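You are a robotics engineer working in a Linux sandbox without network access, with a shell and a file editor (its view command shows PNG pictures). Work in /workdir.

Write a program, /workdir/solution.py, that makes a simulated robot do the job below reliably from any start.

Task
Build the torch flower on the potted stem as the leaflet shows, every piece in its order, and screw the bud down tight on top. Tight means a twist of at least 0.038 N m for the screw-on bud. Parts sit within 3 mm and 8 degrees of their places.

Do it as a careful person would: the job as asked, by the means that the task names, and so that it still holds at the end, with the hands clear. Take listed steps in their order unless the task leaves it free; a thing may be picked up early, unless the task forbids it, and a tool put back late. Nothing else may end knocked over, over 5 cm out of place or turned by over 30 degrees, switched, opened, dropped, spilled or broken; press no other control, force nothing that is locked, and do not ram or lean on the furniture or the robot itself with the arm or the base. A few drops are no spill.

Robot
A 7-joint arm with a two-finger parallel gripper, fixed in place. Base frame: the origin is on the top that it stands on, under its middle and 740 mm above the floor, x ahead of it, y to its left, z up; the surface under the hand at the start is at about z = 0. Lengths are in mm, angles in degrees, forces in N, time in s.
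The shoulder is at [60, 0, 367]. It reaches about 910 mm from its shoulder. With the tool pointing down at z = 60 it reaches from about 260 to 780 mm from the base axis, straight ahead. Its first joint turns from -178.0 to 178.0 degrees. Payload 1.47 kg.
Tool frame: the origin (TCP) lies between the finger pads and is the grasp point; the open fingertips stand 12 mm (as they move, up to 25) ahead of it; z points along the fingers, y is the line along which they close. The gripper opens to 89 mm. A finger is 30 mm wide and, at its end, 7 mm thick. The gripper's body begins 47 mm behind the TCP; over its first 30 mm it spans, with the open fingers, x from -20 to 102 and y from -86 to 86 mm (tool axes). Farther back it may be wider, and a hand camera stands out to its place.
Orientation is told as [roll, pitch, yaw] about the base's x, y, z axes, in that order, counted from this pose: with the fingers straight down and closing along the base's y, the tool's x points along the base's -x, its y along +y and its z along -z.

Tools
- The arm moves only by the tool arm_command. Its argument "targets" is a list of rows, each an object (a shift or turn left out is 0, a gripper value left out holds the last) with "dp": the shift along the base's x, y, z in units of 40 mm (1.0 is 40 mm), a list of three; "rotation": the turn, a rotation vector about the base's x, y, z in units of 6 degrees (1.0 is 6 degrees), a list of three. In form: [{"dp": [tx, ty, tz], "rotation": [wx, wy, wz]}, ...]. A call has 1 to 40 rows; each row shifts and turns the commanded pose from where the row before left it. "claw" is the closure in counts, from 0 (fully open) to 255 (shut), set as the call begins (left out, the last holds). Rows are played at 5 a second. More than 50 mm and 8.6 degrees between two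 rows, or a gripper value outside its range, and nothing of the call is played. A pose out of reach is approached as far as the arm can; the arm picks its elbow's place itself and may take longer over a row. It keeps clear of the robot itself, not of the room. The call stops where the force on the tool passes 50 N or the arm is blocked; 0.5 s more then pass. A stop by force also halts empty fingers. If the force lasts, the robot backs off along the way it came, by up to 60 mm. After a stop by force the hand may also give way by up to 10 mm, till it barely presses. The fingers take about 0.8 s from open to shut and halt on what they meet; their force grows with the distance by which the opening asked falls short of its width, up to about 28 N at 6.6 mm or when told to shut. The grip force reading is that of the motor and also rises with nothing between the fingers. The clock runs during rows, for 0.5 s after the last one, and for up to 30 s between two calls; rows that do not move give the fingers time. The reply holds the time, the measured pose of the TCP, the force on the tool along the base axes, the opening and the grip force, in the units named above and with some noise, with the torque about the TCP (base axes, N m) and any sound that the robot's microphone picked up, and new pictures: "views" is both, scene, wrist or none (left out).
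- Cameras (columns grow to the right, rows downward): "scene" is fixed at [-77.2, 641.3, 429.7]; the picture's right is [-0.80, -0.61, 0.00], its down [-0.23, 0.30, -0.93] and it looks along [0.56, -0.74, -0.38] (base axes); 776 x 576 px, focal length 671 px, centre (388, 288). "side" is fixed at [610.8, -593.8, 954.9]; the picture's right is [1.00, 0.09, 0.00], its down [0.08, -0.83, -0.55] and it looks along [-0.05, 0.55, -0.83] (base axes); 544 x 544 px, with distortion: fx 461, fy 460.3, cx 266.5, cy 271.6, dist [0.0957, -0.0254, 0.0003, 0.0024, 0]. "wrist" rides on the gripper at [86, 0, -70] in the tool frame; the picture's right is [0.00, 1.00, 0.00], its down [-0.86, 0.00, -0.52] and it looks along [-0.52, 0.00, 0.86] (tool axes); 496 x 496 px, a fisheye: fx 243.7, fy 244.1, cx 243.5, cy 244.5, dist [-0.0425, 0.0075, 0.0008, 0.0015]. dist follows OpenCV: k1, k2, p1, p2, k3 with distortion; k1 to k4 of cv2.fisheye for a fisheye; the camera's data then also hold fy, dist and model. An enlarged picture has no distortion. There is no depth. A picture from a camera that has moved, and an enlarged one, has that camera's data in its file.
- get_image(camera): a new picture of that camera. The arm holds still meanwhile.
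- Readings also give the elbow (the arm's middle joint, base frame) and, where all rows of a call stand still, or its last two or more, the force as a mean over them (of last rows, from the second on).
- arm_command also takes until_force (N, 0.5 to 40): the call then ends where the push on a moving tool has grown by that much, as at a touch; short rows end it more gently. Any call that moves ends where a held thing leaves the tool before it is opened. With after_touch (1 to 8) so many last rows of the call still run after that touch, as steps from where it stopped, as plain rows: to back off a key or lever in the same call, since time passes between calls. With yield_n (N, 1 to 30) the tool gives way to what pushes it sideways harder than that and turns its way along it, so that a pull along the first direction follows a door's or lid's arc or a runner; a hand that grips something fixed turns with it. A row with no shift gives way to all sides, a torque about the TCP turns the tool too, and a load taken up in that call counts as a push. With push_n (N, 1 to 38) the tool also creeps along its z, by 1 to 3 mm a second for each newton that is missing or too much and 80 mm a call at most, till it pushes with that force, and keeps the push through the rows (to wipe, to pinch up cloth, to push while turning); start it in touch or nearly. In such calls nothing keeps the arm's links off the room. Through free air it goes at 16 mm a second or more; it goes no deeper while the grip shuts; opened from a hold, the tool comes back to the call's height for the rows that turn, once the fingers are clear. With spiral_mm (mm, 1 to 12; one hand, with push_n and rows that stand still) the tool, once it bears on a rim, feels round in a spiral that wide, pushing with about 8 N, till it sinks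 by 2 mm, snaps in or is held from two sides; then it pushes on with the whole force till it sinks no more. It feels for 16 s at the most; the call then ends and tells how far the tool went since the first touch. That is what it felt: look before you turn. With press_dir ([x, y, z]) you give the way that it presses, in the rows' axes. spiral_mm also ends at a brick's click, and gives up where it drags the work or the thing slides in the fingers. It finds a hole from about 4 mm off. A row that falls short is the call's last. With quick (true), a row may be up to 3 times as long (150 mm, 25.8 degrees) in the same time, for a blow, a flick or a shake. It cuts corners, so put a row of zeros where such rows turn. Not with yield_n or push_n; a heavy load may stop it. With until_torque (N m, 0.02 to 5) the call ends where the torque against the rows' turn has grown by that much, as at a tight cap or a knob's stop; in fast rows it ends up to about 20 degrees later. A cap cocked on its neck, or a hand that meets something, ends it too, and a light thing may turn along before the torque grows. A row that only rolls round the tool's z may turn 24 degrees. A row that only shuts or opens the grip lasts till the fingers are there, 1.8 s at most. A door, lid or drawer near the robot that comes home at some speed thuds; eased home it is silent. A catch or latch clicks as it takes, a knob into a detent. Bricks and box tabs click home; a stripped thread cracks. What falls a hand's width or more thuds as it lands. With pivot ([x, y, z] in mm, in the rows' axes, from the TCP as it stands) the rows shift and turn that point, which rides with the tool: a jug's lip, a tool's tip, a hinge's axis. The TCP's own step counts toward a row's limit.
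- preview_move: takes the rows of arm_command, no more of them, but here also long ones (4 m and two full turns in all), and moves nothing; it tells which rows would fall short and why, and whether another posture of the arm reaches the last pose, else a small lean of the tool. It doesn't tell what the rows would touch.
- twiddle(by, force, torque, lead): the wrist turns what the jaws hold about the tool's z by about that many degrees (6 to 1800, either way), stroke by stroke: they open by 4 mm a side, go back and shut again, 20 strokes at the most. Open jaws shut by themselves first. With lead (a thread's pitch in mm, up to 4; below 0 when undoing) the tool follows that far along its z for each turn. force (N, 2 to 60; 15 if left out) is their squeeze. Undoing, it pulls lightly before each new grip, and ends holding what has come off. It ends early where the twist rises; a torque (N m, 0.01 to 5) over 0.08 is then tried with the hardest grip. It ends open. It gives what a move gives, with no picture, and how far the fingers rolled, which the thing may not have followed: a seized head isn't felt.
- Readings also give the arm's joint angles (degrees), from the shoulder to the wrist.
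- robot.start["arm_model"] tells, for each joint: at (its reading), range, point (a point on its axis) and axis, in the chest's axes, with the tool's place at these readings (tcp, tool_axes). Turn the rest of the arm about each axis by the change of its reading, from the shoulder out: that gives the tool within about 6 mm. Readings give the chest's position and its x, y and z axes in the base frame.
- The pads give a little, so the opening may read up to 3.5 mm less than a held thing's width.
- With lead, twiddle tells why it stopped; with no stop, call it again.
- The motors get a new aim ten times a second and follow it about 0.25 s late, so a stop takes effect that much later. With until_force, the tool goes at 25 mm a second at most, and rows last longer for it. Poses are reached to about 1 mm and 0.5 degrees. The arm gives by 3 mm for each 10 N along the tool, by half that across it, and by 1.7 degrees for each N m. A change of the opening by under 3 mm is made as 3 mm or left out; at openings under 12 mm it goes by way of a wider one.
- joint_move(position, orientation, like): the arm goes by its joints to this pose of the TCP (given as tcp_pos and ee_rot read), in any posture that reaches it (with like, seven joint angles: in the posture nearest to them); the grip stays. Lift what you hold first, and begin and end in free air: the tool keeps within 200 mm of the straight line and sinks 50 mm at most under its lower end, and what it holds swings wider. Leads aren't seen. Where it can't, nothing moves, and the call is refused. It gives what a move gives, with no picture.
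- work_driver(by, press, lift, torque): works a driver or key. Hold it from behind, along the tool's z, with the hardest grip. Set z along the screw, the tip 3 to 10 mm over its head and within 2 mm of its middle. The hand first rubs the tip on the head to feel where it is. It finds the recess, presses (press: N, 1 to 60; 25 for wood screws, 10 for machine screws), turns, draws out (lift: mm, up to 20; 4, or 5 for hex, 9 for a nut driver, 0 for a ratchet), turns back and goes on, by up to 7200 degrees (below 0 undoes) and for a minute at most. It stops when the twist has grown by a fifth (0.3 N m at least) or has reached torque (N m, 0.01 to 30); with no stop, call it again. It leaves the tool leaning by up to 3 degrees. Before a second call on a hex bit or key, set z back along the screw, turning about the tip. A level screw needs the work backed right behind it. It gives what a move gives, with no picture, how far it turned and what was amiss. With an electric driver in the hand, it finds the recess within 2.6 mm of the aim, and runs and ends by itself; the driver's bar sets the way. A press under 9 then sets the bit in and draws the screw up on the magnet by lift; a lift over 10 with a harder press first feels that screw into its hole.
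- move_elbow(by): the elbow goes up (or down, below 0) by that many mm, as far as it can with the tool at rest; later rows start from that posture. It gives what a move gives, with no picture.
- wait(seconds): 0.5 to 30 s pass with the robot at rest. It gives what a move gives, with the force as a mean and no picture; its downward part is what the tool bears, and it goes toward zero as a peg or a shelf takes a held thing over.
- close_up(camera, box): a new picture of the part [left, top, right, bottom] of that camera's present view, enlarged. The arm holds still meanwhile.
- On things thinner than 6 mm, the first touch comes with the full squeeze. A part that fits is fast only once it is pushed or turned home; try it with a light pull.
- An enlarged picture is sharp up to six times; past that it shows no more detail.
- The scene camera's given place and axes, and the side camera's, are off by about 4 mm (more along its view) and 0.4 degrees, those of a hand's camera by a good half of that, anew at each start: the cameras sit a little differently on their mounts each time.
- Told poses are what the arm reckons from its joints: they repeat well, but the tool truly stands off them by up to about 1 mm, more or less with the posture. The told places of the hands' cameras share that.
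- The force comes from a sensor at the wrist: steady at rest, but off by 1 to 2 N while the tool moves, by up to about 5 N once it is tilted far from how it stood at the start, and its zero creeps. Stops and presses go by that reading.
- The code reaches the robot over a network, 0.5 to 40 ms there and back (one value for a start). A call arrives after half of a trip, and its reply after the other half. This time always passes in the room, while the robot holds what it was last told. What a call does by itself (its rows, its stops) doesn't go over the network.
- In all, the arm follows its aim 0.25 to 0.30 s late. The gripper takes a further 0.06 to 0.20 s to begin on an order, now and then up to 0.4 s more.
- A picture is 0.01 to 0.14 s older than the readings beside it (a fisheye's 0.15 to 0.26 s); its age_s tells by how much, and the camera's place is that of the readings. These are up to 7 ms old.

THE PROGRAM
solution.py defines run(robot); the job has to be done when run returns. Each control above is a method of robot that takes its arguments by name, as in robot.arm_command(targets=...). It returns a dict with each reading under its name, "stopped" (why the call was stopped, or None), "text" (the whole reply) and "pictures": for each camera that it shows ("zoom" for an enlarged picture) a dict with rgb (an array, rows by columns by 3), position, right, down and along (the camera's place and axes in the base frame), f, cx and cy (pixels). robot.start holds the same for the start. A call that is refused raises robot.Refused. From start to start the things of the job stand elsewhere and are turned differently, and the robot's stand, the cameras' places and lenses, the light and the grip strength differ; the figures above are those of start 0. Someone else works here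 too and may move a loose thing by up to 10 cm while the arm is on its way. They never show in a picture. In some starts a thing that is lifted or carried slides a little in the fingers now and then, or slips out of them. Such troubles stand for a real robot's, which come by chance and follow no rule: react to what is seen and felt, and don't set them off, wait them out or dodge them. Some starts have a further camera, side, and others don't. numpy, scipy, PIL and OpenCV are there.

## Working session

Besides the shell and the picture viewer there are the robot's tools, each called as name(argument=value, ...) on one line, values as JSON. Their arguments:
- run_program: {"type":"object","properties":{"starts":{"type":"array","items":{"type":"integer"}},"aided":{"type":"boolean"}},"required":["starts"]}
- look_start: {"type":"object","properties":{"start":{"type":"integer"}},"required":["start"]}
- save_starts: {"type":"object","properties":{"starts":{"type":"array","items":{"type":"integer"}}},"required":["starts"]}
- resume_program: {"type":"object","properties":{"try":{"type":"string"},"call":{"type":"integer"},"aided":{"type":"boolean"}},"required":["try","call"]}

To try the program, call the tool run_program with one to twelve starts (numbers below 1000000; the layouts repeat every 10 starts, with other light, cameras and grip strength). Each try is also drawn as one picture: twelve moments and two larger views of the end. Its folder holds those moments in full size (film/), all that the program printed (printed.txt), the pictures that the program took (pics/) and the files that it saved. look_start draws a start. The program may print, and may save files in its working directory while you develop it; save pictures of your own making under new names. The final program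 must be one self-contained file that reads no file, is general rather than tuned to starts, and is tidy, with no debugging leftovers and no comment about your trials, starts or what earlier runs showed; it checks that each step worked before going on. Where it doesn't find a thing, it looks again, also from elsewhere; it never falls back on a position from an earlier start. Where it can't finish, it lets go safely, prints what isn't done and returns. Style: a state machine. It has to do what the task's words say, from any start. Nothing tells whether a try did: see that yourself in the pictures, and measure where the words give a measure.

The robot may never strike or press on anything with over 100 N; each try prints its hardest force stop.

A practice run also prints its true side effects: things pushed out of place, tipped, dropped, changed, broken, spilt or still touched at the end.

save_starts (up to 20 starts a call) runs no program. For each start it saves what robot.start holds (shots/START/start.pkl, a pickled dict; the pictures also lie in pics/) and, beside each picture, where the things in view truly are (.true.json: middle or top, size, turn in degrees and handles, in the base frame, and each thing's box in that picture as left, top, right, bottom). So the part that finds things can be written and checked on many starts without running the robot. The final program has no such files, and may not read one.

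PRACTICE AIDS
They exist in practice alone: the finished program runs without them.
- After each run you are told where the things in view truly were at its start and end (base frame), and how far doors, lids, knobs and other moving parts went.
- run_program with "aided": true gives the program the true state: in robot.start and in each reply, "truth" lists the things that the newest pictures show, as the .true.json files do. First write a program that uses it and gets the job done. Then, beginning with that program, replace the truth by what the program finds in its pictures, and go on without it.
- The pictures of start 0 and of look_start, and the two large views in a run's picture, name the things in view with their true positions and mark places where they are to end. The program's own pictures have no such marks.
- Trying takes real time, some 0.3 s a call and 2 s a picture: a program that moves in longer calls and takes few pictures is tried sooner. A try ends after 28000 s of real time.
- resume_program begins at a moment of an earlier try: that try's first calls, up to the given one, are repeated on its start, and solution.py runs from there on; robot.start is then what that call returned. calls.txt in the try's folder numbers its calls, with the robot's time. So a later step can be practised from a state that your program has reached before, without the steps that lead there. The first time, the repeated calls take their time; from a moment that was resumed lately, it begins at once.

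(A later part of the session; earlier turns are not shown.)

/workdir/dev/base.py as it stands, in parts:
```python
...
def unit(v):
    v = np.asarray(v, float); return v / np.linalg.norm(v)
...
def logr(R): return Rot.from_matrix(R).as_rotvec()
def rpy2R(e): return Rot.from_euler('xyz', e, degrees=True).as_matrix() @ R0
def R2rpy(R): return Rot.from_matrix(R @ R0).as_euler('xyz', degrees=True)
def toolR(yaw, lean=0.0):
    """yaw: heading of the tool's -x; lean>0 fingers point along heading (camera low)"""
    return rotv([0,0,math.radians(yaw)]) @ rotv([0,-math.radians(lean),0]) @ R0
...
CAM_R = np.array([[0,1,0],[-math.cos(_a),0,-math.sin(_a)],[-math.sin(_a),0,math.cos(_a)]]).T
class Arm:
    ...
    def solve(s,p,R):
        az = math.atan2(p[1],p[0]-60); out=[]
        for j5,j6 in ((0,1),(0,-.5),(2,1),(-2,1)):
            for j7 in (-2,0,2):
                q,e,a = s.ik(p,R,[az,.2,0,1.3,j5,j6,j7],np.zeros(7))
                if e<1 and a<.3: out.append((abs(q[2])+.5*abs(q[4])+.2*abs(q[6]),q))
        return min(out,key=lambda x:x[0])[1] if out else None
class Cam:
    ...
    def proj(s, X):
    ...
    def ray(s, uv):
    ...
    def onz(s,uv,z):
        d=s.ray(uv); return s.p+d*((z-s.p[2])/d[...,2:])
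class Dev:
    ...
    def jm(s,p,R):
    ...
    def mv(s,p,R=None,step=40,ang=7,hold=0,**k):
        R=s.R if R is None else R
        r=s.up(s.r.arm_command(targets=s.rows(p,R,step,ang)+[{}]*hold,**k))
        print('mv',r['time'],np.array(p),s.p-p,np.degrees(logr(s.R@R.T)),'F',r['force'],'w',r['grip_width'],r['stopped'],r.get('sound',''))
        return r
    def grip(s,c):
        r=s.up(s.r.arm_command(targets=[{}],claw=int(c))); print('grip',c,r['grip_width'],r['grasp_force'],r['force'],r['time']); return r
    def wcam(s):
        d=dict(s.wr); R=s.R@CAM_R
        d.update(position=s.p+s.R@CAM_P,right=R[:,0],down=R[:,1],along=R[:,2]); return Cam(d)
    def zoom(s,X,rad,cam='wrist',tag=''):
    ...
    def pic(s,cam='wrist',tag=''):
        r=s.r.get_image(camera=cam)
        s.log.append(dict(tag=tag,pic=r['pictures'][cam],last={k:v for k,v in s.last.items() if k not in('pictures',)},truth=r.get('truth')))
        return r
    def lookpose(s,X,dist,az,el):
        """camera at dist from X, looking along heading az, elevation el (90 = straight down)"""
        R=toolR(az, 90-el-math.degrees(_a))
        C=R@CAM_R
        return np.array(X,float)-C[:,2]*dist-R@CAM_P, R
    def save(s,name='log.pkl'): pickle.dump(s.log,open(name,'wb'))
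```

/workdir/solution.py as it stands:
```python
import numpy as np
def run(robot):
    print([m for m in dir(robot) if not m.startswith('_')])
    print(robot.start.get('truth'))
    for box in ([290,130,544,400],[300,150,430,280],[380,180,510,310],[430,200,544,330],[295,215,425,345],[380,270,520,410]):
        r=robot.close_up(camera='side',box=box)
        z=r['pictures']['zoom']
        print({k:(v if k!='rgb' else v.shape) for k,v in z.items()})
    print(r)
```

```bash
cd /workdir; sed -i 's/\[az,.2,0,1.3,j5,j6,j7\]/[az,.2,0,1.9,j5,j6,j7]/' dev/base.py; cat > dev/mk.sh <<'E'
#!/bin/bash
cat /workdir/dev/base.py "$@" > /workdir/solution.py
E
chmod +x dev/mk.sh; python3 - <<'E'
exec(open('/workdir/dev/base.py').read())
import json
s=pickle.load(open('shots/2/start.pkl','rb'))
z=Cam(json.load(open('runs/002_start2/pics/001_zoom.json')))
c=Cam(s['pictures']['side']); sc=Cam(s['pictures']['scene'])
def tri(rs):
    A=sum(np.eye(3)-np.outer(d,d) for p,d in rs); b=sum((np.eye(3)-np.outer(d,d))@p for p,d in rs); return np.linalg.solve(A,b)
print('TL',tri([(z.p,z.ray([169,20])),(sc.p,sc.ray([192,106]))]))
print('BL',tri([(z.p,z.ray([54,278])),(sc.p,sc.ray([316,305]))]))
print('BR',z.onz([402,524],0))
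E
cat > dev/e1.py <<'E'
def run(robot):
    d=Dev(robot)
    d.mv([300,230,380])
    BL=np.array([437,500,3.]); up=unit([0,.5,.866]); ex=np.array([1.,0,0])
    for u,v in ((280,45),(110,130),(310,140)):
        X=BL+ex*u+up*v
        p,R=d.lookpose(X,290,90,35)
        p=p+[0,0,0]
        print(p,R2rpy(R))
        t=time.time()
        if d.jm(p+[0,0,120],R) is None: continue
        print('t',time.time()-t)
        d.pic()
        if u==280:
            d.zoom(BL+ex*350+up*50,45); d.zoom(BL+ex*265+up*50,48); d.zoom(BL+ex*265+up*50,90)
        else:
            for du in (-65,0,65):
                for dv in (-85,0,75) if u==110 else (0,75):
                    d.zoom(X+ex*du+up*dv,45)
        print('t',time.time()-t)
    d.save()
E
python3 - <<'E'
exec(open('/workdir/dev/base.py').read())
class Rb: start=pickle.load(open('shots/2/start.pkl','rb'))
d=Dev(Rb)
BL=np.array([437,500,3.]); up=unit([0,.5,.866]); ex=np.array([1.,0,0])
for u,v in ((280,45),(110,130),(310,140)):
    X=BL+ex*u+up*v
    p,R=d.lookpose(X,290,90,35); q=d.arm.solve(p+[0,0,120],R); print(p,R2rpy(R),None if q is None else np.degrees(q))
E
```

```text
TL [440.07 638.97 273.66]
BL [439.15 490.2   14.98]
BR [856.44 500.67   0.  ]
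[717.   391.89 179.01] [  0.   -23.82  90.  ] None
[547.   434.39 252.62] [  0.   -23.82  90.  ] [ 35.11  24.08   1.01  83.35  21.7   59.91 117.1 ]
[747.   439.39 261.28] [  0.   -23.82  90.  ] None
```

```bash
cd /workdir; cat > dev/e1.py <<'E'
def run(robot):
    d=Dev(robot)
    d.mv([300,230,380])
    BL=np.array([437,497,3.]); up=unit([0,.47,.88]); ex=np.array([1.,0,0])
    p,R=np.array([640,390,250.]),toolR(70,25)
    d.jm(p+[0,0,120],R); d.mv(p,R)
    t=time.time()
    d.pic()
    d.zoom(BL+ex*355+up*50,50); d.zoom(BL+ex*265+up*50,50)
    print('t',time.time()-t)
    for u in (50,120,185,250,315,380):
        for v in (215,135,55):
            if v==55 and u>200: continue
            d.zoom(BL+ex*u+up*v,48)
    print('t',time.time()-t)
    d.save()
E
dev/mk.sh dev/e1.py
```

```text
(no output)
```

run_program(starts=[2])

```text
start 2: the program ran to its end; ended at 9 s after 21 calls; force stops 0; side effects: none; picture: runs/003_start2/film.png
truly, at the start (base frame, mm): weighted stem pot middle [390.0, 282.0, 118.0], turned 106.0 degrees; moss disc middle [16.0, 234.0, 23.0], turned 3.0 degrees; ribbon bow middle [2.0, 311.0, 24.0], turned 3.0 degrees; leaf pair middle [47.0, 492.0, 11.0], turned 29.0 degrees; stem sleeve middle [139.0, 348.0, 26.0], turned -101.0 degrees; leaf pair middle [29.0, 375.0, 26.0], turned 3.0 degrees; stem sleeve middle [259.0, 481.0, 8.0], turned 97.0 degrees; calyx middle [95.0, 308.0, 24.0], turned 3.0 degrees; large whorl middle [726.0, 418.0, 26.0], turned 0.0 degrees; medium whorl middle [586.0, 423.0, 26.0], turned 0.0 degrees; small whorl middle [753.0, 257.0, 29.0], turned -88.0 degrees; wide petal cup middle [595.0, 317.0, 35.0], turned 81.0 degrees; medium petal cup middle [634.0, 235.0, 35.0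], turned 144.0 degrees; narrow petal cup middle [597.0, 157.0, 17.0], turned -124.0 degrees; screw-on bud middle [215.0, 365.0, 12.0], turned 45.0 degrees; greenery board middle [71.0, 337.0, 13.0], turned 3.0 degrees
truly, at the end (base frame, mm): weighted stem pot middle [390.0, 282.0, 118.0], turned 106.0 degrees; moss disc middle [16.0, 234.0, 23.0], turned 3.0 degrees; ribbon bow middle [2.0, 311.0, 24.0], turned 3.0 degrees; leaf pair middle [47.0, 492.0, 11.0], turned 29.0 degrees; stem sleeve middle [139.0, 348.0, 26.0], turned -101.0 degrees; leaf pair middle [29.0, 375.0, 26.0], turned 3.0 degrees; stem sleeve middle [259.0, 481.0, 8.0], turned 97.0 degrees; calyx middle [95.0, 308.0, 24.0], turned 3.0 degrees; large whorl middle [726.0, 418.0, 26.0], turned 0.0 degrees; medium whorl middle [586.0, 423.0, 26.0], turned 0.0 degrees; small whorl middle [753.0, 257.0, 29.0], turned -88.0 degrees; wide petal cup middle [595.0, 317.0, 35.0], turned 81.0 degrees; medium petal cup middle [634.0, 235.0, 35.0], turned 144.0 degrees; narrow petal cup middle [597.0, 157.0, 17.0], turned -124.0 degrees; screw-on bud middle [215.0, 365.0, 12.0], turned 45.0 degrees; whorl board middle [655.0, 335.0, 13.0], turned 0.0 degrees
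mv 1.2 [300 230 380] [ 0.  -0.4  0.2] [ 0.2 -0.1  0.1] F [0.3, -0.3, 0.4] w 88.8 None 
jm 7.3 [640. 390. 370.] [ 0.1  0.1 -0.1] [ 0.06  0.17 -0.02] [30.6, 31.0, -1.6, 74.8, 20.5, 56.5, 130.7] [ 29.  31.   1.  75.  19.  56. 132.] None
mv 8.5 [640. 390. 250.] [ 0.6 -0.1  0.8] [ 0.   -0.29 -0.03] F [0.2, 0.0, 0.0] w 88.8 None 
t 0.9618372917175293
t 4.9667298793792725
```

```bash
cd /workdir; ls runs/003_start2 runs/003_start2/pics | head -30; python3 - <<'E'
exec(open('/workdir/dev/base.py').read())
L=pickle.load(open('runs/003_start2/log.pkl','rb'))
print([(l['pic']['rgb'].shape,round(l['pic']['f'])) for l in L])
print({k:v for k,v in L[1]['pic'].items() if k!='rgb'})
BL=np.array([437,497,3.]); up=unit([0,.47,.88]); ex=np.array([1.,0,0])
def rect(l,u0,u1,v0,v1,s):
    c=Cam(l['pic']); U,V=np.meshgrid(np.arange(u0,u1,1/s),np.arange(v1,v0,-1/s))
    uv=c.proj(BL+U[...,None]*ex+V[...,None]*up).astype(np.float32)
    return cv2.remap(c.rgb[...,::-1].copy(),uv[...,0],uv[...,1],cv2.INTER_CUBIC)
a=rect(L[1],305,405,0,100,8); b=rect(L[2],215,315,0,100,8)
cv2.imwrite('v/a.png',np.hstack([a,b]))
E
```

```text
runs/003_start2:
calls.txt
film
film.png
log.pkl
pics
printed.txt
solution.py

runs/003_start2/pics:
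000_scene.json
000_scene.png
000_side.json
000_side.png
000_wrist.json
000_wrist.png
005_wrist.json
005_wrist.png
006_zoom.json
006_zoom.png
007_zoom.json
007_zoom.png
008_zoom.json
008_zoom.png
009_zoom.json
009_zoom.png
010_zoom.json
010_zoom.png
011_zoom.json
011_zoom.png
[((496, 496, 3), 244), ((496, 496, 3), 1677), ((496, 496, 3), 1623), ((496, 496, 3), 843), ((496, 496, 3), 980), ((496, 496, 3), 972), ((496, 496, 3), 1068), ((496, 496, 3), 1246), ((496, 496, 3), 1262), ((496, 496, 3), 1322), ((496, 496, 3), 1478), ((496, 496, 3), 1508), ((496, 496, 3), 1445), ((496, 496, 3), 1629), ((496, 496, 3), 1534), ((496, 496, 3), 1687), ((496, 496, 3), 1545), ((496, 496, 3), 1706)]
{'position': array([604. , 289.5, 277.8]), 'right': array([-0.94,  0.34, -0.  ]), 'down': array([0.19, 0.52, 0.83]), 'along': array([ 0.29,  0.78, -0.56]), 'f': 1677.4, 'cx': 713.7, 'cy': 427.7, 'age_s': 0.186}
```

View /workdir/v/a.png

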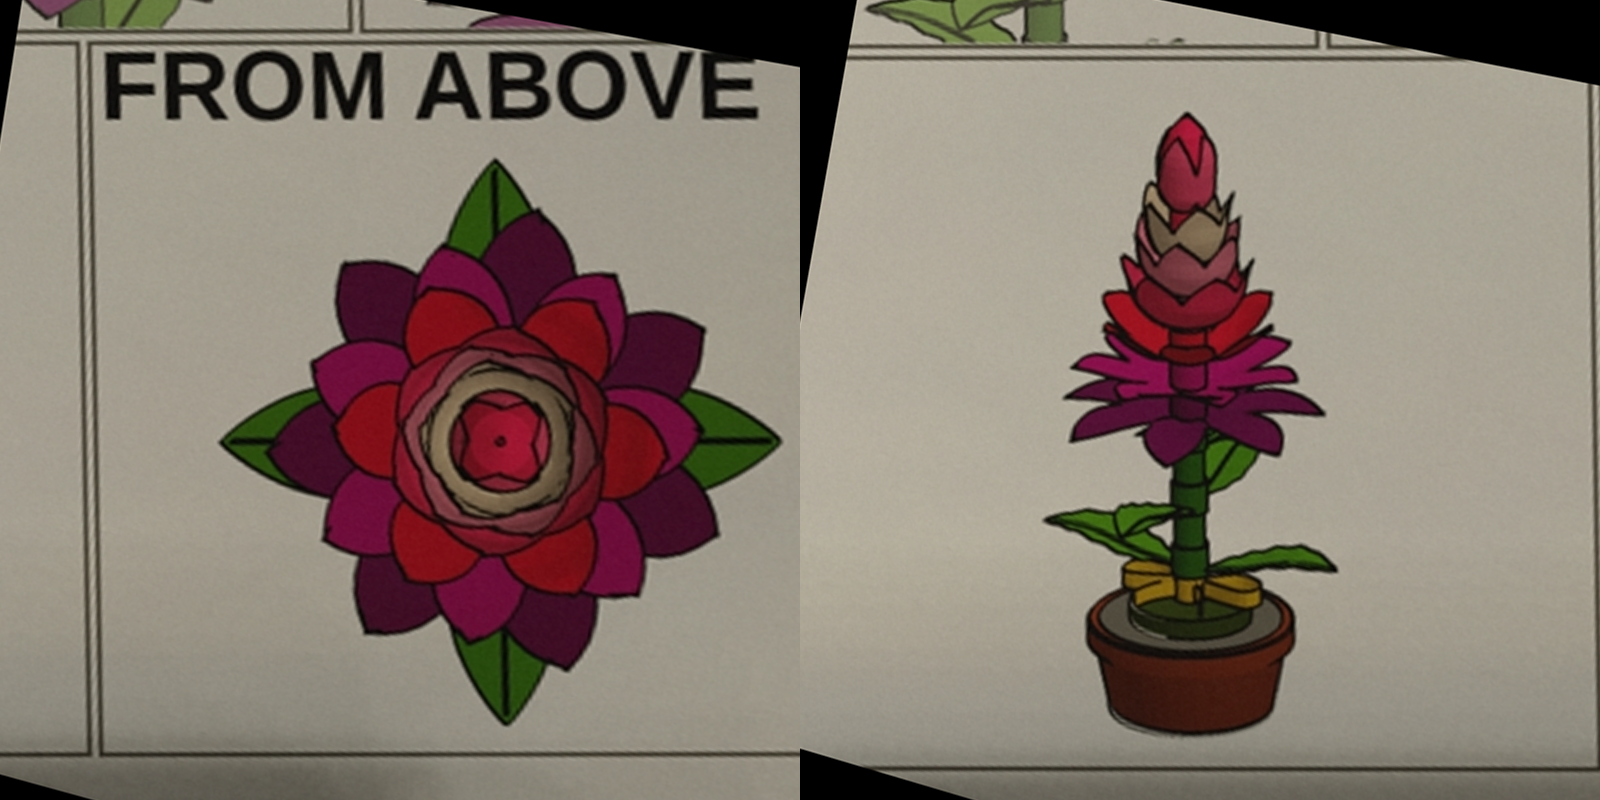

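```bash
cd /workdir; python3 - <<'E'
exec(open('/workdir/dev/base.py').read())
L=pickle.load(open('runs/003_start2/log.pkl','rb'))
BL=np.array([437,497,3.]); up=unit([0,.47,.88]); ex=np.array([1.,0,0])
s=4.6
U,V=np.meshgrid(np.arange(0,420,1/s),np.arange(270,0,-1/s))
out=np.zeros(U.shape+(3,),np.uint8); best=np.full(U.shape,1e9)
for l in L[1:]:
    c=Cam(l['pic']); uv=c.proj(BL+U[...,None]*ex+V[...,None]*up).astype(np.float32)
    im=cv2.remap(c.rgb[...,::-1].copy(),uv[...,0],uv[...,1],cv2.INTER_CUBIC)
    d=np.abs(uv-248).max(-1); m=(d<best)&(d<247); out[m]=im[m]; best[m]=d[m]
cv2.imwrite('v/leaflet.png',np.clip(out*1.35,0,255).astype(np.uint8))
E
```

```text
(no output)
```

View /workdir/v/leaflet.png

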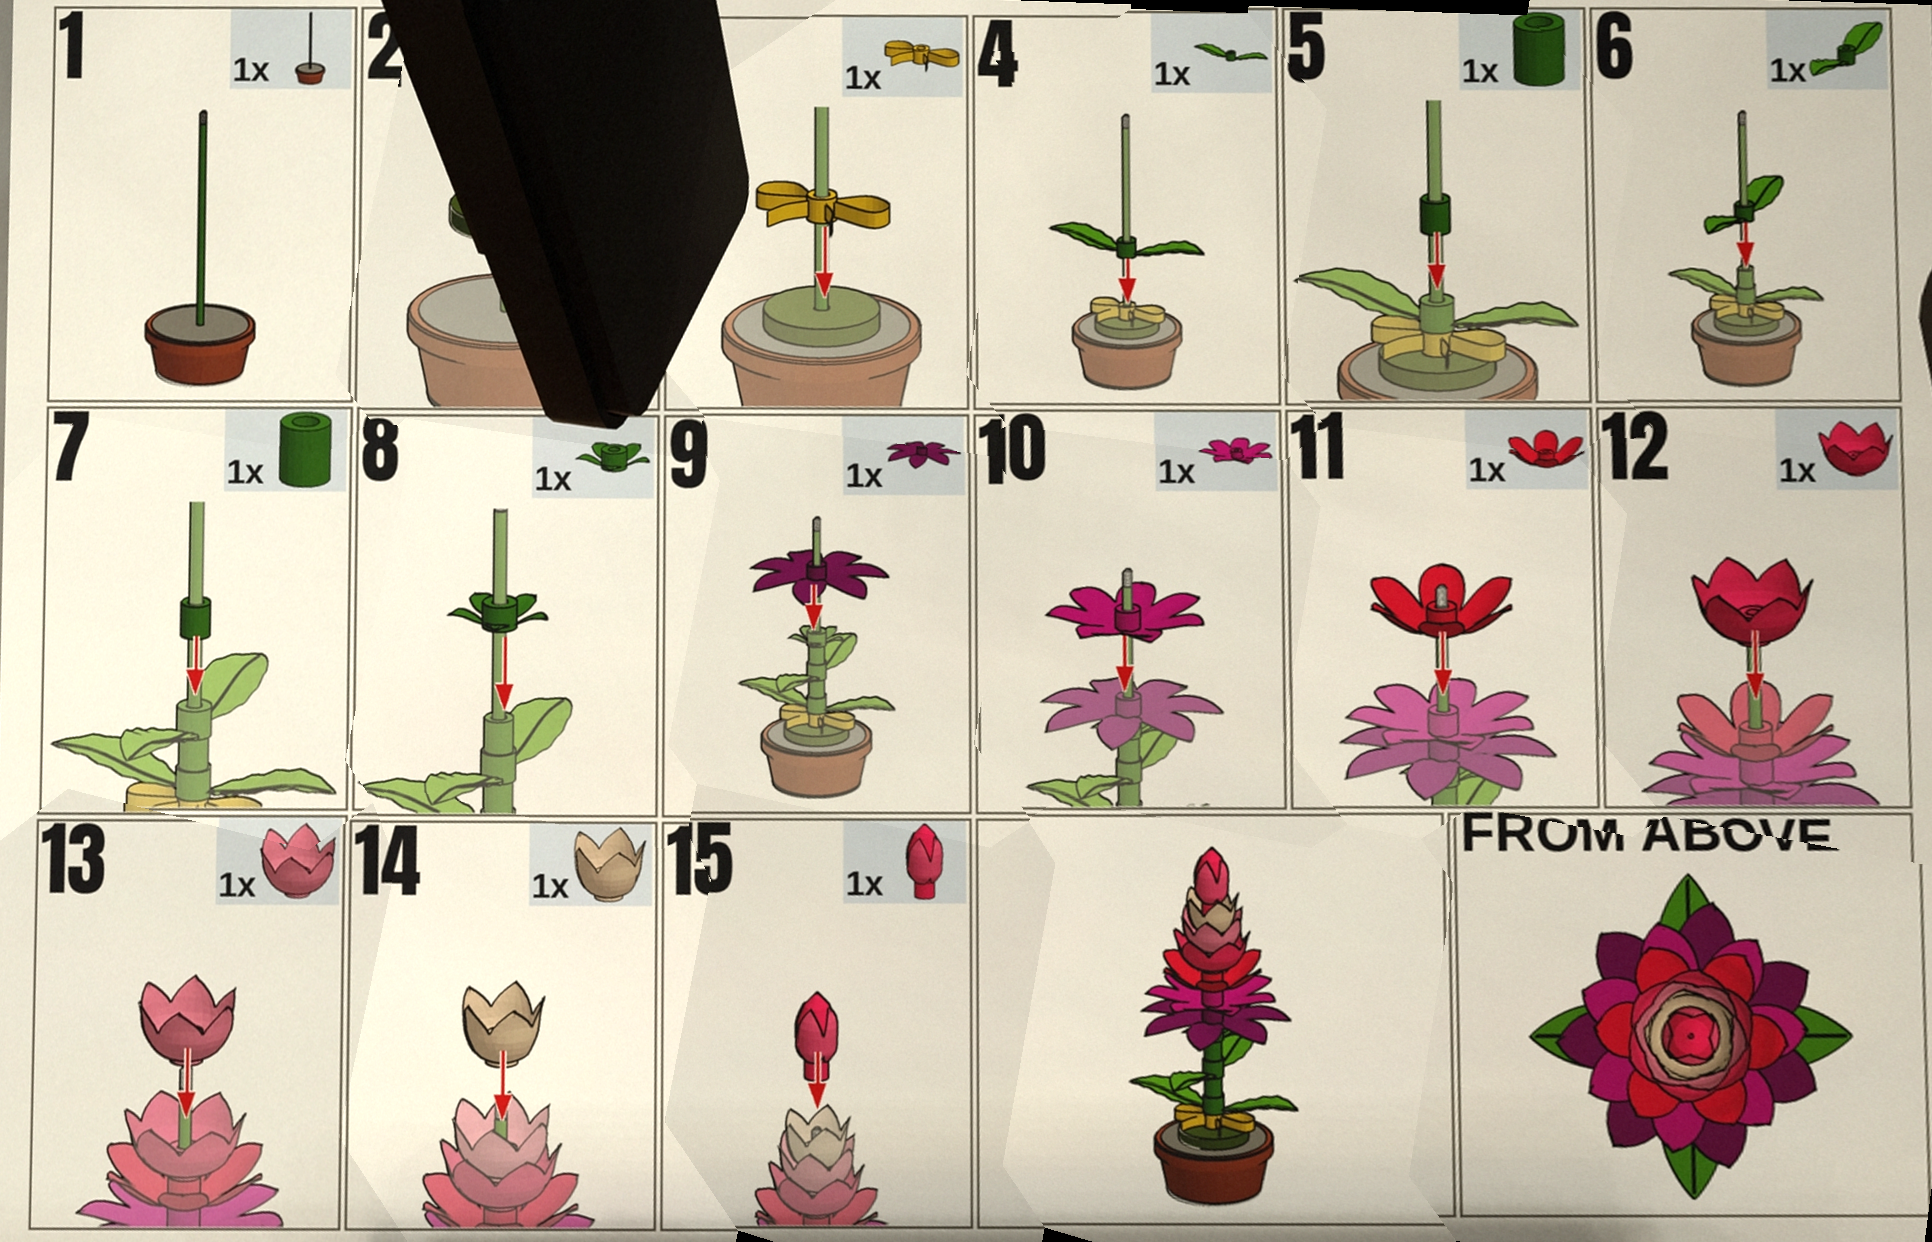

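```bash
cd /workdir; cat > dev/e2.py <<'E'
RAD={'moss disc':34,'ribbon bow':40,'leaf pair':80,'stem sleeve':16,'calyx':30,'large whorl':68,'medium whorl':60,'small whorl':52,'wide petal cup':40,'medium petal cup':35,'narrow petal cup':30,'screw-on bud':35}
def run(robot):
    d=Dev(robot); d.fixed=robot.start['pictures']
    T=[t for t in robot.start['truth'] if t['name'] in RAD]
    pot=np.array([t for t in robot.start['truth'] if 'pot' in t['name']][0]['centre'])
    for t in T: d.zoom(t['centre'],RAD[t['name']],'scene',t['name'])
    d.zoom([pot[0],pot[1],230],15,'scene','tip')
    def shoot(rng=230):
        c=d.wcam(); d.pic(tag='all')
        for t in T:
            v=np.array(t['centre'])-c.p; n=np.linalg.norm(v); vt=d.R.T@v/n
            if n<rng and vt[0]>-0.72 and (v@c.R[:,2])/n>0.72:
                d.zoom(t['centre'],RAD[t['name']],'wrist',t['name'])
    def go(c,yaw):
        R=toolR(yaw); p=np.array(c,float)-R@CAM_P
        d.mv([d.p[0],d.p[1],300])
        if d.jm([p[0],p[1],300],R) is None: return False
        d.mv(p,R,hold=1); return True
    for c,yaw in (([680,-200,170],180),([600,-310,170],180),([520,-120,170],180),([520,-230,170],120),([570,-420,170],90),([650,-390,170],150),([440,-370,170],60),([480,-300,170],60)):
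        if go(c,yaw): shoot()
    for yaw in (180,90,0):
        R=toolR(yaw); p=np.array([pot[0],pot[1],237+32])
        d.mv([d.p[0],d.p[1],300])
        if d.jm(p+[0,0,31],R) is None: continue
        d.mv(p,R,hold=1); d.pic(tag='tipall'); d.zoom([pot[0],pot[1],232],12,tag='tip'); d.zoom([pot[0],pot[1],40],55,tag='pot')
    for c,yaw in (([140,-250,170],-150),([60,-290,175],-170),([100,-400,170],150),([-20,-400,170],60),([-35,-300,175],-40),([94,-180,200],-100)):
        if go(c,yaw): shoot()
    d.mv([d.p[0],d.p[1],300])
    for c in (255,215,180,140,100,50,0):
        d.grip(c); d.pic(tag='grip%d'%c)
    d.save()
E
dev/mk.sh dev/e2.py
```

```text
(no output)
```

run_program(starts=[9], aided=true)

```text
start 9: the program ran to its end; ended at 109 s after 140 calls; force stops 0; side effects: none; picture: runs/004_start9/film.png
truly, at the start (base frame, mm): weighted stem pot middle [341.0, -368.0, 118.0], turned 123.0 degrees; moss disc middle [684.0, -199.0, 23.0], turned 165.0 degrees; ribbon bow middle [419.0, -375.0, 6.0], turned -96.0 degrees; leaf pair middle [611.0, -391.0, 26.0], turned 165.0 degrees; stem sleeve middle [567.0, -428.0, 6.0], turned 165.0 degrees; leaf pair middle [590.0, -312.0, 26.0], turned -7.0 degrees; stem sleeve middle [518.0, -379.0, 26.0], turned -111.0 degrees; calyx middle [518.0, -117.0, 24.0], turned 148.0 degrees; large whorl middle [-26.0, -418.0, 26.0], turned 180.0 degrees; medium whorl middle [114.0, -423.0, 26.0], turned 180.0 degrees; small whorl middle [-35.0, -285.0, 29.0], turned 180.0 degrees; wide petal cup middle [61.0, -273.0, 35.0], turned -1.0 degrees; medium petal cup middle [140.0, -245.0, 35.0], turned -180.0 degrees; narrow petal cup middle [94.0, -158.0, 17.0], turned 146.0 degrees; screw-on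 bud middle [523.0, -229.0, 30.0], turned -35.0 degrees; greenery board middle [600.0, -280.0, 13.0], turned 165.0 degrees
truly, at the end (base frame, mm): weighted stem pot middle [341.0, -368.0, 118.0], turned 123.0 degrees; moss disc middle [684.0, -199.0, 23.0], turned 165.0 degrees; ribbon bow middle [419.0, -375.0, 6.0], turned -96.0 degrees; leaf pair middle [611.0, -391.0, 26.0], turned 165.0 degrees; stem sleeve middle [567.0, -428.0, 6.0], turned 165.0 degrees; leaf pair middle [590.0, -312.0, 26.0], turned -7.0 degrees; stem sleeve middle [518.0, -379.0, 26.0], turned -111.0 degrees; calyx middle [518.0, -117.0, 24.0], turned 148.0 degrees; large whorl middle [-26.0, -418.0, 26.0], turned 180.0 degrees; medium whorl middle [114.0, -423.0, 26.0], turned 180.0 degrees; small whorl middle [-35.0, -285.0, 29.0], turned 180.0 degrees; wide petal cup middle [61.0, -273.0, 35.0], turned -1.0 degrees; medium petal cup middle [140.0, -245.0, 35.0], turned -180.0 degrees; narrow petal cup middle [94.0, -158.0, 17.0], turned 146.0 degrees; screw-on bud middle [523.0, -229.0, 30.0], turned -35.0 degrees; whorl board middle [45.0, -335.0, 13.0], turned -180.0 degrees
.1, 0.0, -0.1] w 88.8 None 
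jm 72.6 [  65.52 -293.    300.  ] [ 0.08 -0.3   0.  ] [ 0.01 -0.22 -0.3 ] [-86.1, -34.3, -2.6, 152.1, -1.5, 62.1, -117.4] [ -89.  -34.    0.  152.   -0.   62. -119.] None
mv 74.6 [  65.52 -293.    100.  ] [-0.12  0.6   0.4 ] [0.16 0.32 0.2 ] F [-0.1, -0.1, -0.2] w 88.8 None 
mv 76.2 [  65.4 -292.4  300. ] [-0.5  0.2 -1.1] [-0.22 -0.01  0.  ] F [-0.3, -0.1, -0.1] w 88.8 None 
jm 78.2 [ -24.69 -304.93  300.  ] [0.29 0.63 0.  ] [0.08 0.12 0.3 ] [-105.4, -29.0, 0.0, 148.6, -0.1, 60.3, -115.6] [-106.  -29.    0.  149.   -0.   60. -116.] None
mv 80.0 [ -24.69 -304.93  105.  ] [0.19 0.03 0.3 ] [-0.06 -0.21 -0.3 ] F [0.2, 0.1, -0.1] w 88.8 None 
mv 82.4 [ -24.5 -304.9  300. ] [-1.  -1.2 -0.1] [-0.12  0.08 -0.  ] F [-0.1, 0.2, -0.3] w 88.8 None 
jm 84.3 [  25.52 -357.    300.  ] [ 0.28 -0.5  -0.7 ] [ 0.15  0.26 -0.  ] [-92.1, -19.5, -3.0, 141.2, -1.4, 58.4, -64.2] [-96. -20.   0. 141.   0.  58. -66.] None
mv 86.0 [  25.52 -357.    100.  ] [-0.62  0.5   0.8 ] [-0.14 -0.04  0.1 ] F [-0.4, 0.4, -0.2] w 88.8 None 
refused [167, -23, 365, 174] -23 is not a number from 0 to 496
mv 87.6 [  24.9 -356.5  300. ] [ 0.3 -0.3  0. ] [-0.22  0.01 -0.  ] F [-0.3, -0.4, 0.2] w 88.8 None 
jm 90.2 [  23.   -325.52  300.  ] [-0.2  -0.08 -0.1 ] [-0.19 -0.12  0.  ] [-94.5, -26.5, -1.9, 146.8, -0.9, 59.5, 24.3] [-97. -26.   0. 147.   0.  60.  24.] None
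mv 92.0 [  23.   -325.52  100.  ] [-0.3  -0.28  0.3 ] [0.19 0.12 0.  ] F [0.2, -0.1, 0.0] w 88.8 None 
refused [122, -30, 350, 197] -30 is not a number from 0 to 496
mv 93.6 [  22.7 -325.8  300. ] [ 0.3  0.5 -0.8] [-0.31  0.06  0.  ] F [0.1, -0.4, -0.5] w 88.8 None 
jm 96.4 [  30.88 -355.28  300.  ] [ 0.42 -0.82 -0.3 ] [ 0.22 -0.05 -0.  ] [-93.6, -19.8, -1.0, 141.4, -0.4, 58.6, 125.7] [-95. -20.   0. 142.   0.  58. 125.] None
mv 98.2 [  30.88 -355.28  105.  ] [-0.88  0.88  0.8 ] [-0.09  0.21  0.  ] F [-0.1, 0.1, -0.1] w 88.8 None 
mv 99.8 [  30.  -354.4  300. ] [0.1 0.2 0.4] [-0.28 -0.02  0.  ] F [0.1, 0.1, 0.2] w 88.8 None 
refused [np.float64(79.06625672064399), np.float64(-264.6934667590499), 300] it found no way there; nothing moved
mv 100.7 [  30.1 -354.2  300. ] [ 0.2 -0.2 -1.1] [ 0.28  0.02 -0.  ] F [0.1, 0.0, 0.2] w 88.8 None 
grip 255 0.0 23.3 [0.0, 0.0, 0.2] 102.5
grip 215 14.0 0.1 [0.0, 0.1, 0.0] 103.4
grip 180 26.0 0.1 [0.0, 0.1, 0.2] 104.6
grip 140 40.0 0.1 [-0.1, 0.2, -0.1] 105.8
grip 100 54.0 0.1 [-0.2, 0.1, -0.1] 106.7
grip 50 72.0 0.0 [-0.3, 0.2, 0.0] 107.9
grip 0 88.8 0.0 [0.1, 0.1, 0.0] 109.1
```

```bash
cd /workdir; cat > dev/sheet.py <<'E'
import numpy as np, cv2, pickle
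def sheet(ims,out,cols=4,size=400,labels=None):
    T=[]
    for i,im in enumerate(ims):
        s=size/max(im.shape[:2]); im=cv2.resize(im,None,fx=s,fy=s,interpolation=cv2.INTER_AREA if s<1 else cv2.INTER_CUBIC)
        t=np.zeros((size,size,3),np.uint8); t[:im.shape[0],:im.shape[1]]=im[:size,:size]
        if labels: cv2.putText(t,str(labels[i]),(3,14),0,.5,(0,0,0),3); cv2.putText(t,str(labels[i]),(3,14),0,.5,(255,255,0),1)
        T.append(t)
    while len(T)%cols: T.append(np.zeros_like(T[0]))
    cv2.imwrite(out,np.vstack([np.hstack(T[i:i+cols]) for i in range(0,len(T),cols)])[...,::-1])
E
python3 - <<'E'
exec(open('/workdir/dev/base.py').read()); exec(open('/workdir/dev/sheet.py').read())
L=pickle.load(open('runs/004_start9/log.pkl','rb'))
import collections
D=collections.defaultdict(list)
for i,l in enumerate(L): D[l['tag']].append(i)
print(dict(D))
ids=list(range(15))
sheet([L[i]['pic']['rgb'] for i in ids],'v/a.png',5,380,[f"{i} {L[i]['tag']}" for i in ids])
E
```

```text
{'moss disc': [0, 16], 'ribbon bow': [1, 28, 39], 'leaf pair': [2, 4, 17, 29, 31, 34, 36, 40], 'stem sleeve': [3, 5, 19, 20, 30, 32, 35, 37, 41], 'calyx': [6, 23, 25], 'large whorl': [7, 58, 62, 68], 'medium whorl': [8, 54, 65], 'small whorl': [9, 59, 66, 69], 'wide petal cup': [10, 55, 60, 63, 70], 'medium petal cup': [11, 56], 'narrow petal cup': [12], 'screw-on bud': [13, 21, 26, 43], 'tip': [14, 45, 48, 51], 'all': [15, 18, 22, 24, 27, 33, 38, 42, 53, 57, 61, 64, 67], 'tipall': [44, 47, 50], 'pot': [46, 49, 52], 'grip255': [71], 'grip215': [72], 'grip180': [73], 'grip140': [74], 'grip100': [75], 'grip50': [76], 'grip0': [77]}
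```

View /workdir/v/a.png

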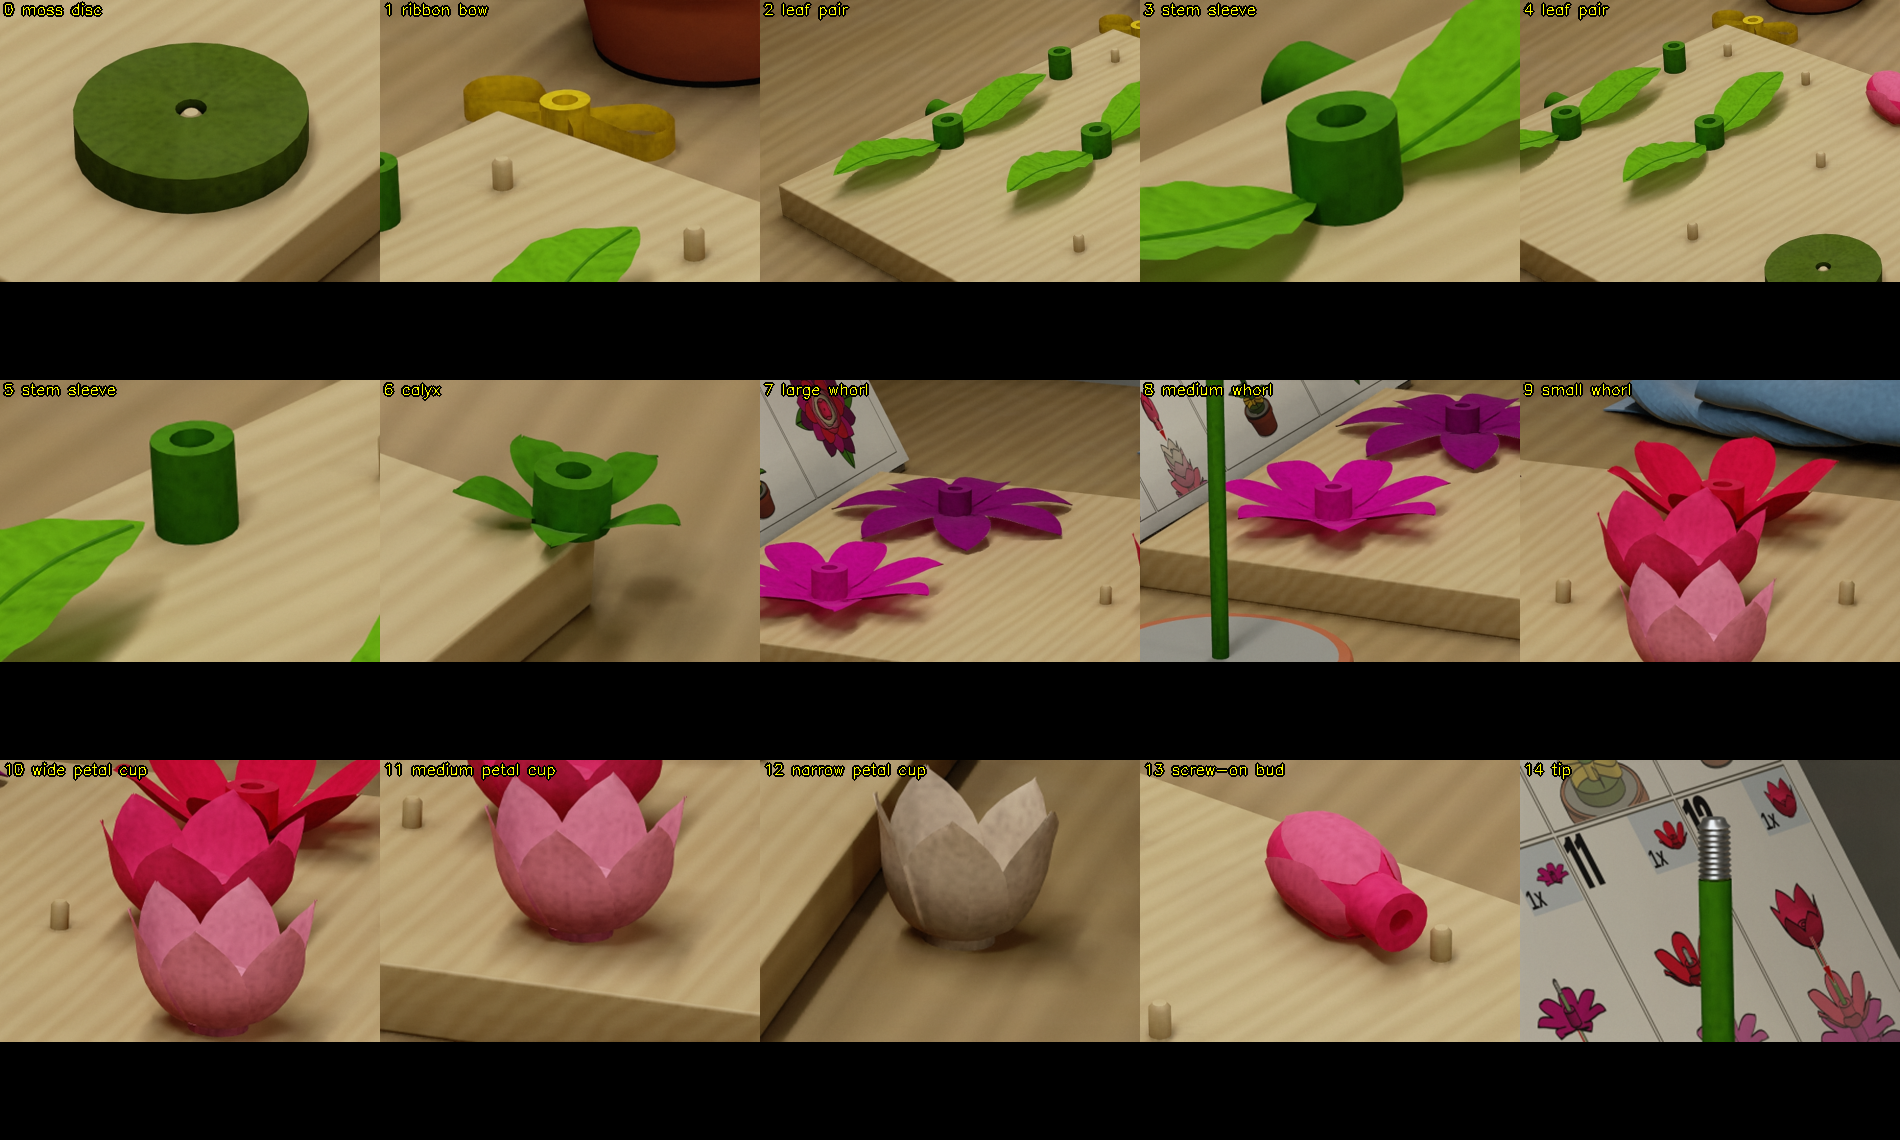

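```bash
cd /workdir; python3 - <<'E'
exec(open('/workdir/dev/base.py').read()); exec(open('/workdir/dev/sheet.py').read())
L=pickle.load(open('runs/004_start9/log.pkl','rb'))
ids=[16,28,39,17,34,19,32,23,25,58,62,54,59,55,63,56,21,26,45,44]
sheet([L[i]['pic']['rgb'] for i in ids],'v/a.png',5,380,[f"{i} {L[i]['tag']}" for i in ids])
ids=[71,72,74,75,77,57]
sheet([L[i]['pic']['rgb'] for i in ids],'v/b.png',3,496,[f"{i} {L[i]['tag']}" for i in ids])
for l in L[15:]:
    if l['tag'] in('all','tipall'):
        c=Cam(l['pic']); Rt=rpy2R(l['last']['ee_rot']); print(Rt.T@(c.p-l['last']['tcp_pos']), np.degrees(logr(CAM_R.T@Rt.T@c.R)),l['last']['tcp_pos'],l['last']['ee_rot'])
E
```

```text
[ 85.2   -0.03 -70.  ] [-0.04 -0.03 -0.02] [593.7, -199.1, 100.1] [0.1, 0.0, 179.9]
[ 85.    -0.13 -70.1 ] [-0.   -0.02  0.  ] [513.6, -310.6, 99.6] [0.1, 0.0, 179.9]
[ 85.1    0.07 -70.  ] [-0.04 -0.01 -0.01] [434.2, -120.3, 100.5] [0.1, 0.0, 179.9]
[ 85.51   0.48 -70.45] [ 0.03 -0.01  0.06] [476.8, -155.1, 100.5] [0.0, -0.1, 120.0]
[ 85.85   0.27 -70.3 ] [-0.03  0.04 -0.01] [569.3, -335.1, 99.6] [0.1, 0.2, 89.7]
[ 85.3    0.25 -70.4 ] [ 0.   -0.04  0.03] [575.2, -347.1, 99.0] [-0.1, -0.2, 150.0]
[ 86.06   0.69 -70.3 ] [0.02 0.03 0.12] [483.5, -296.2, 100.6] [-0.1, 0.0, 60.1]
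[ 86.35   0.65 -70.3 ] [0.03 0.04 0.11] [522.9, -225.9, 99.0] [0.1, 0.0, 60.1]
[ 85.17  -0.17 -70.25] [ 0.01 -0.01  0.02] [340.2, -368.9, 269.3] [-0.1, 0.3, 179.9]
[ 85.73   0.62 -70.25] [ 0.03 -0.    0.03] [341.3, -368.3, 269.8] [0.3, 0.1, 89.7]
[ 86.12   0.05 -70.35] [ 0.07 -0.03  0.06] [340.2, -367.8, 268.9] [0.0, 0.1, -0.3]
[ 84.87   0.11 -70.4 ] [ 0.05 -0.06  0.05] [65.4, -292.4, 100.4] [-0.3, -0.2, -149.8]
[ 84.99  -0.1  -70.2 ] [-0.02 -0.02  0.01] [-24.5, -304.9, 105.3] [0.1, 0.2, -170.3]
[ 85.53   0.61 -70.35] [-0.   -0.04  0.03] [24.9, -356.5, 100.8] [0.1, 0.1, 150.1]
[ 85.91   0.46 -70.35] [ 0.07  0.03 -0.  ] [22.7, -325.8, 100.3] [0.2, -0.1, 60.0]
[ 86.19  -0.67 -70.25] [0.04 0.   0.01] [30.0, -354.4, 105.8] [-0.2, 0.1, -40.0]
```

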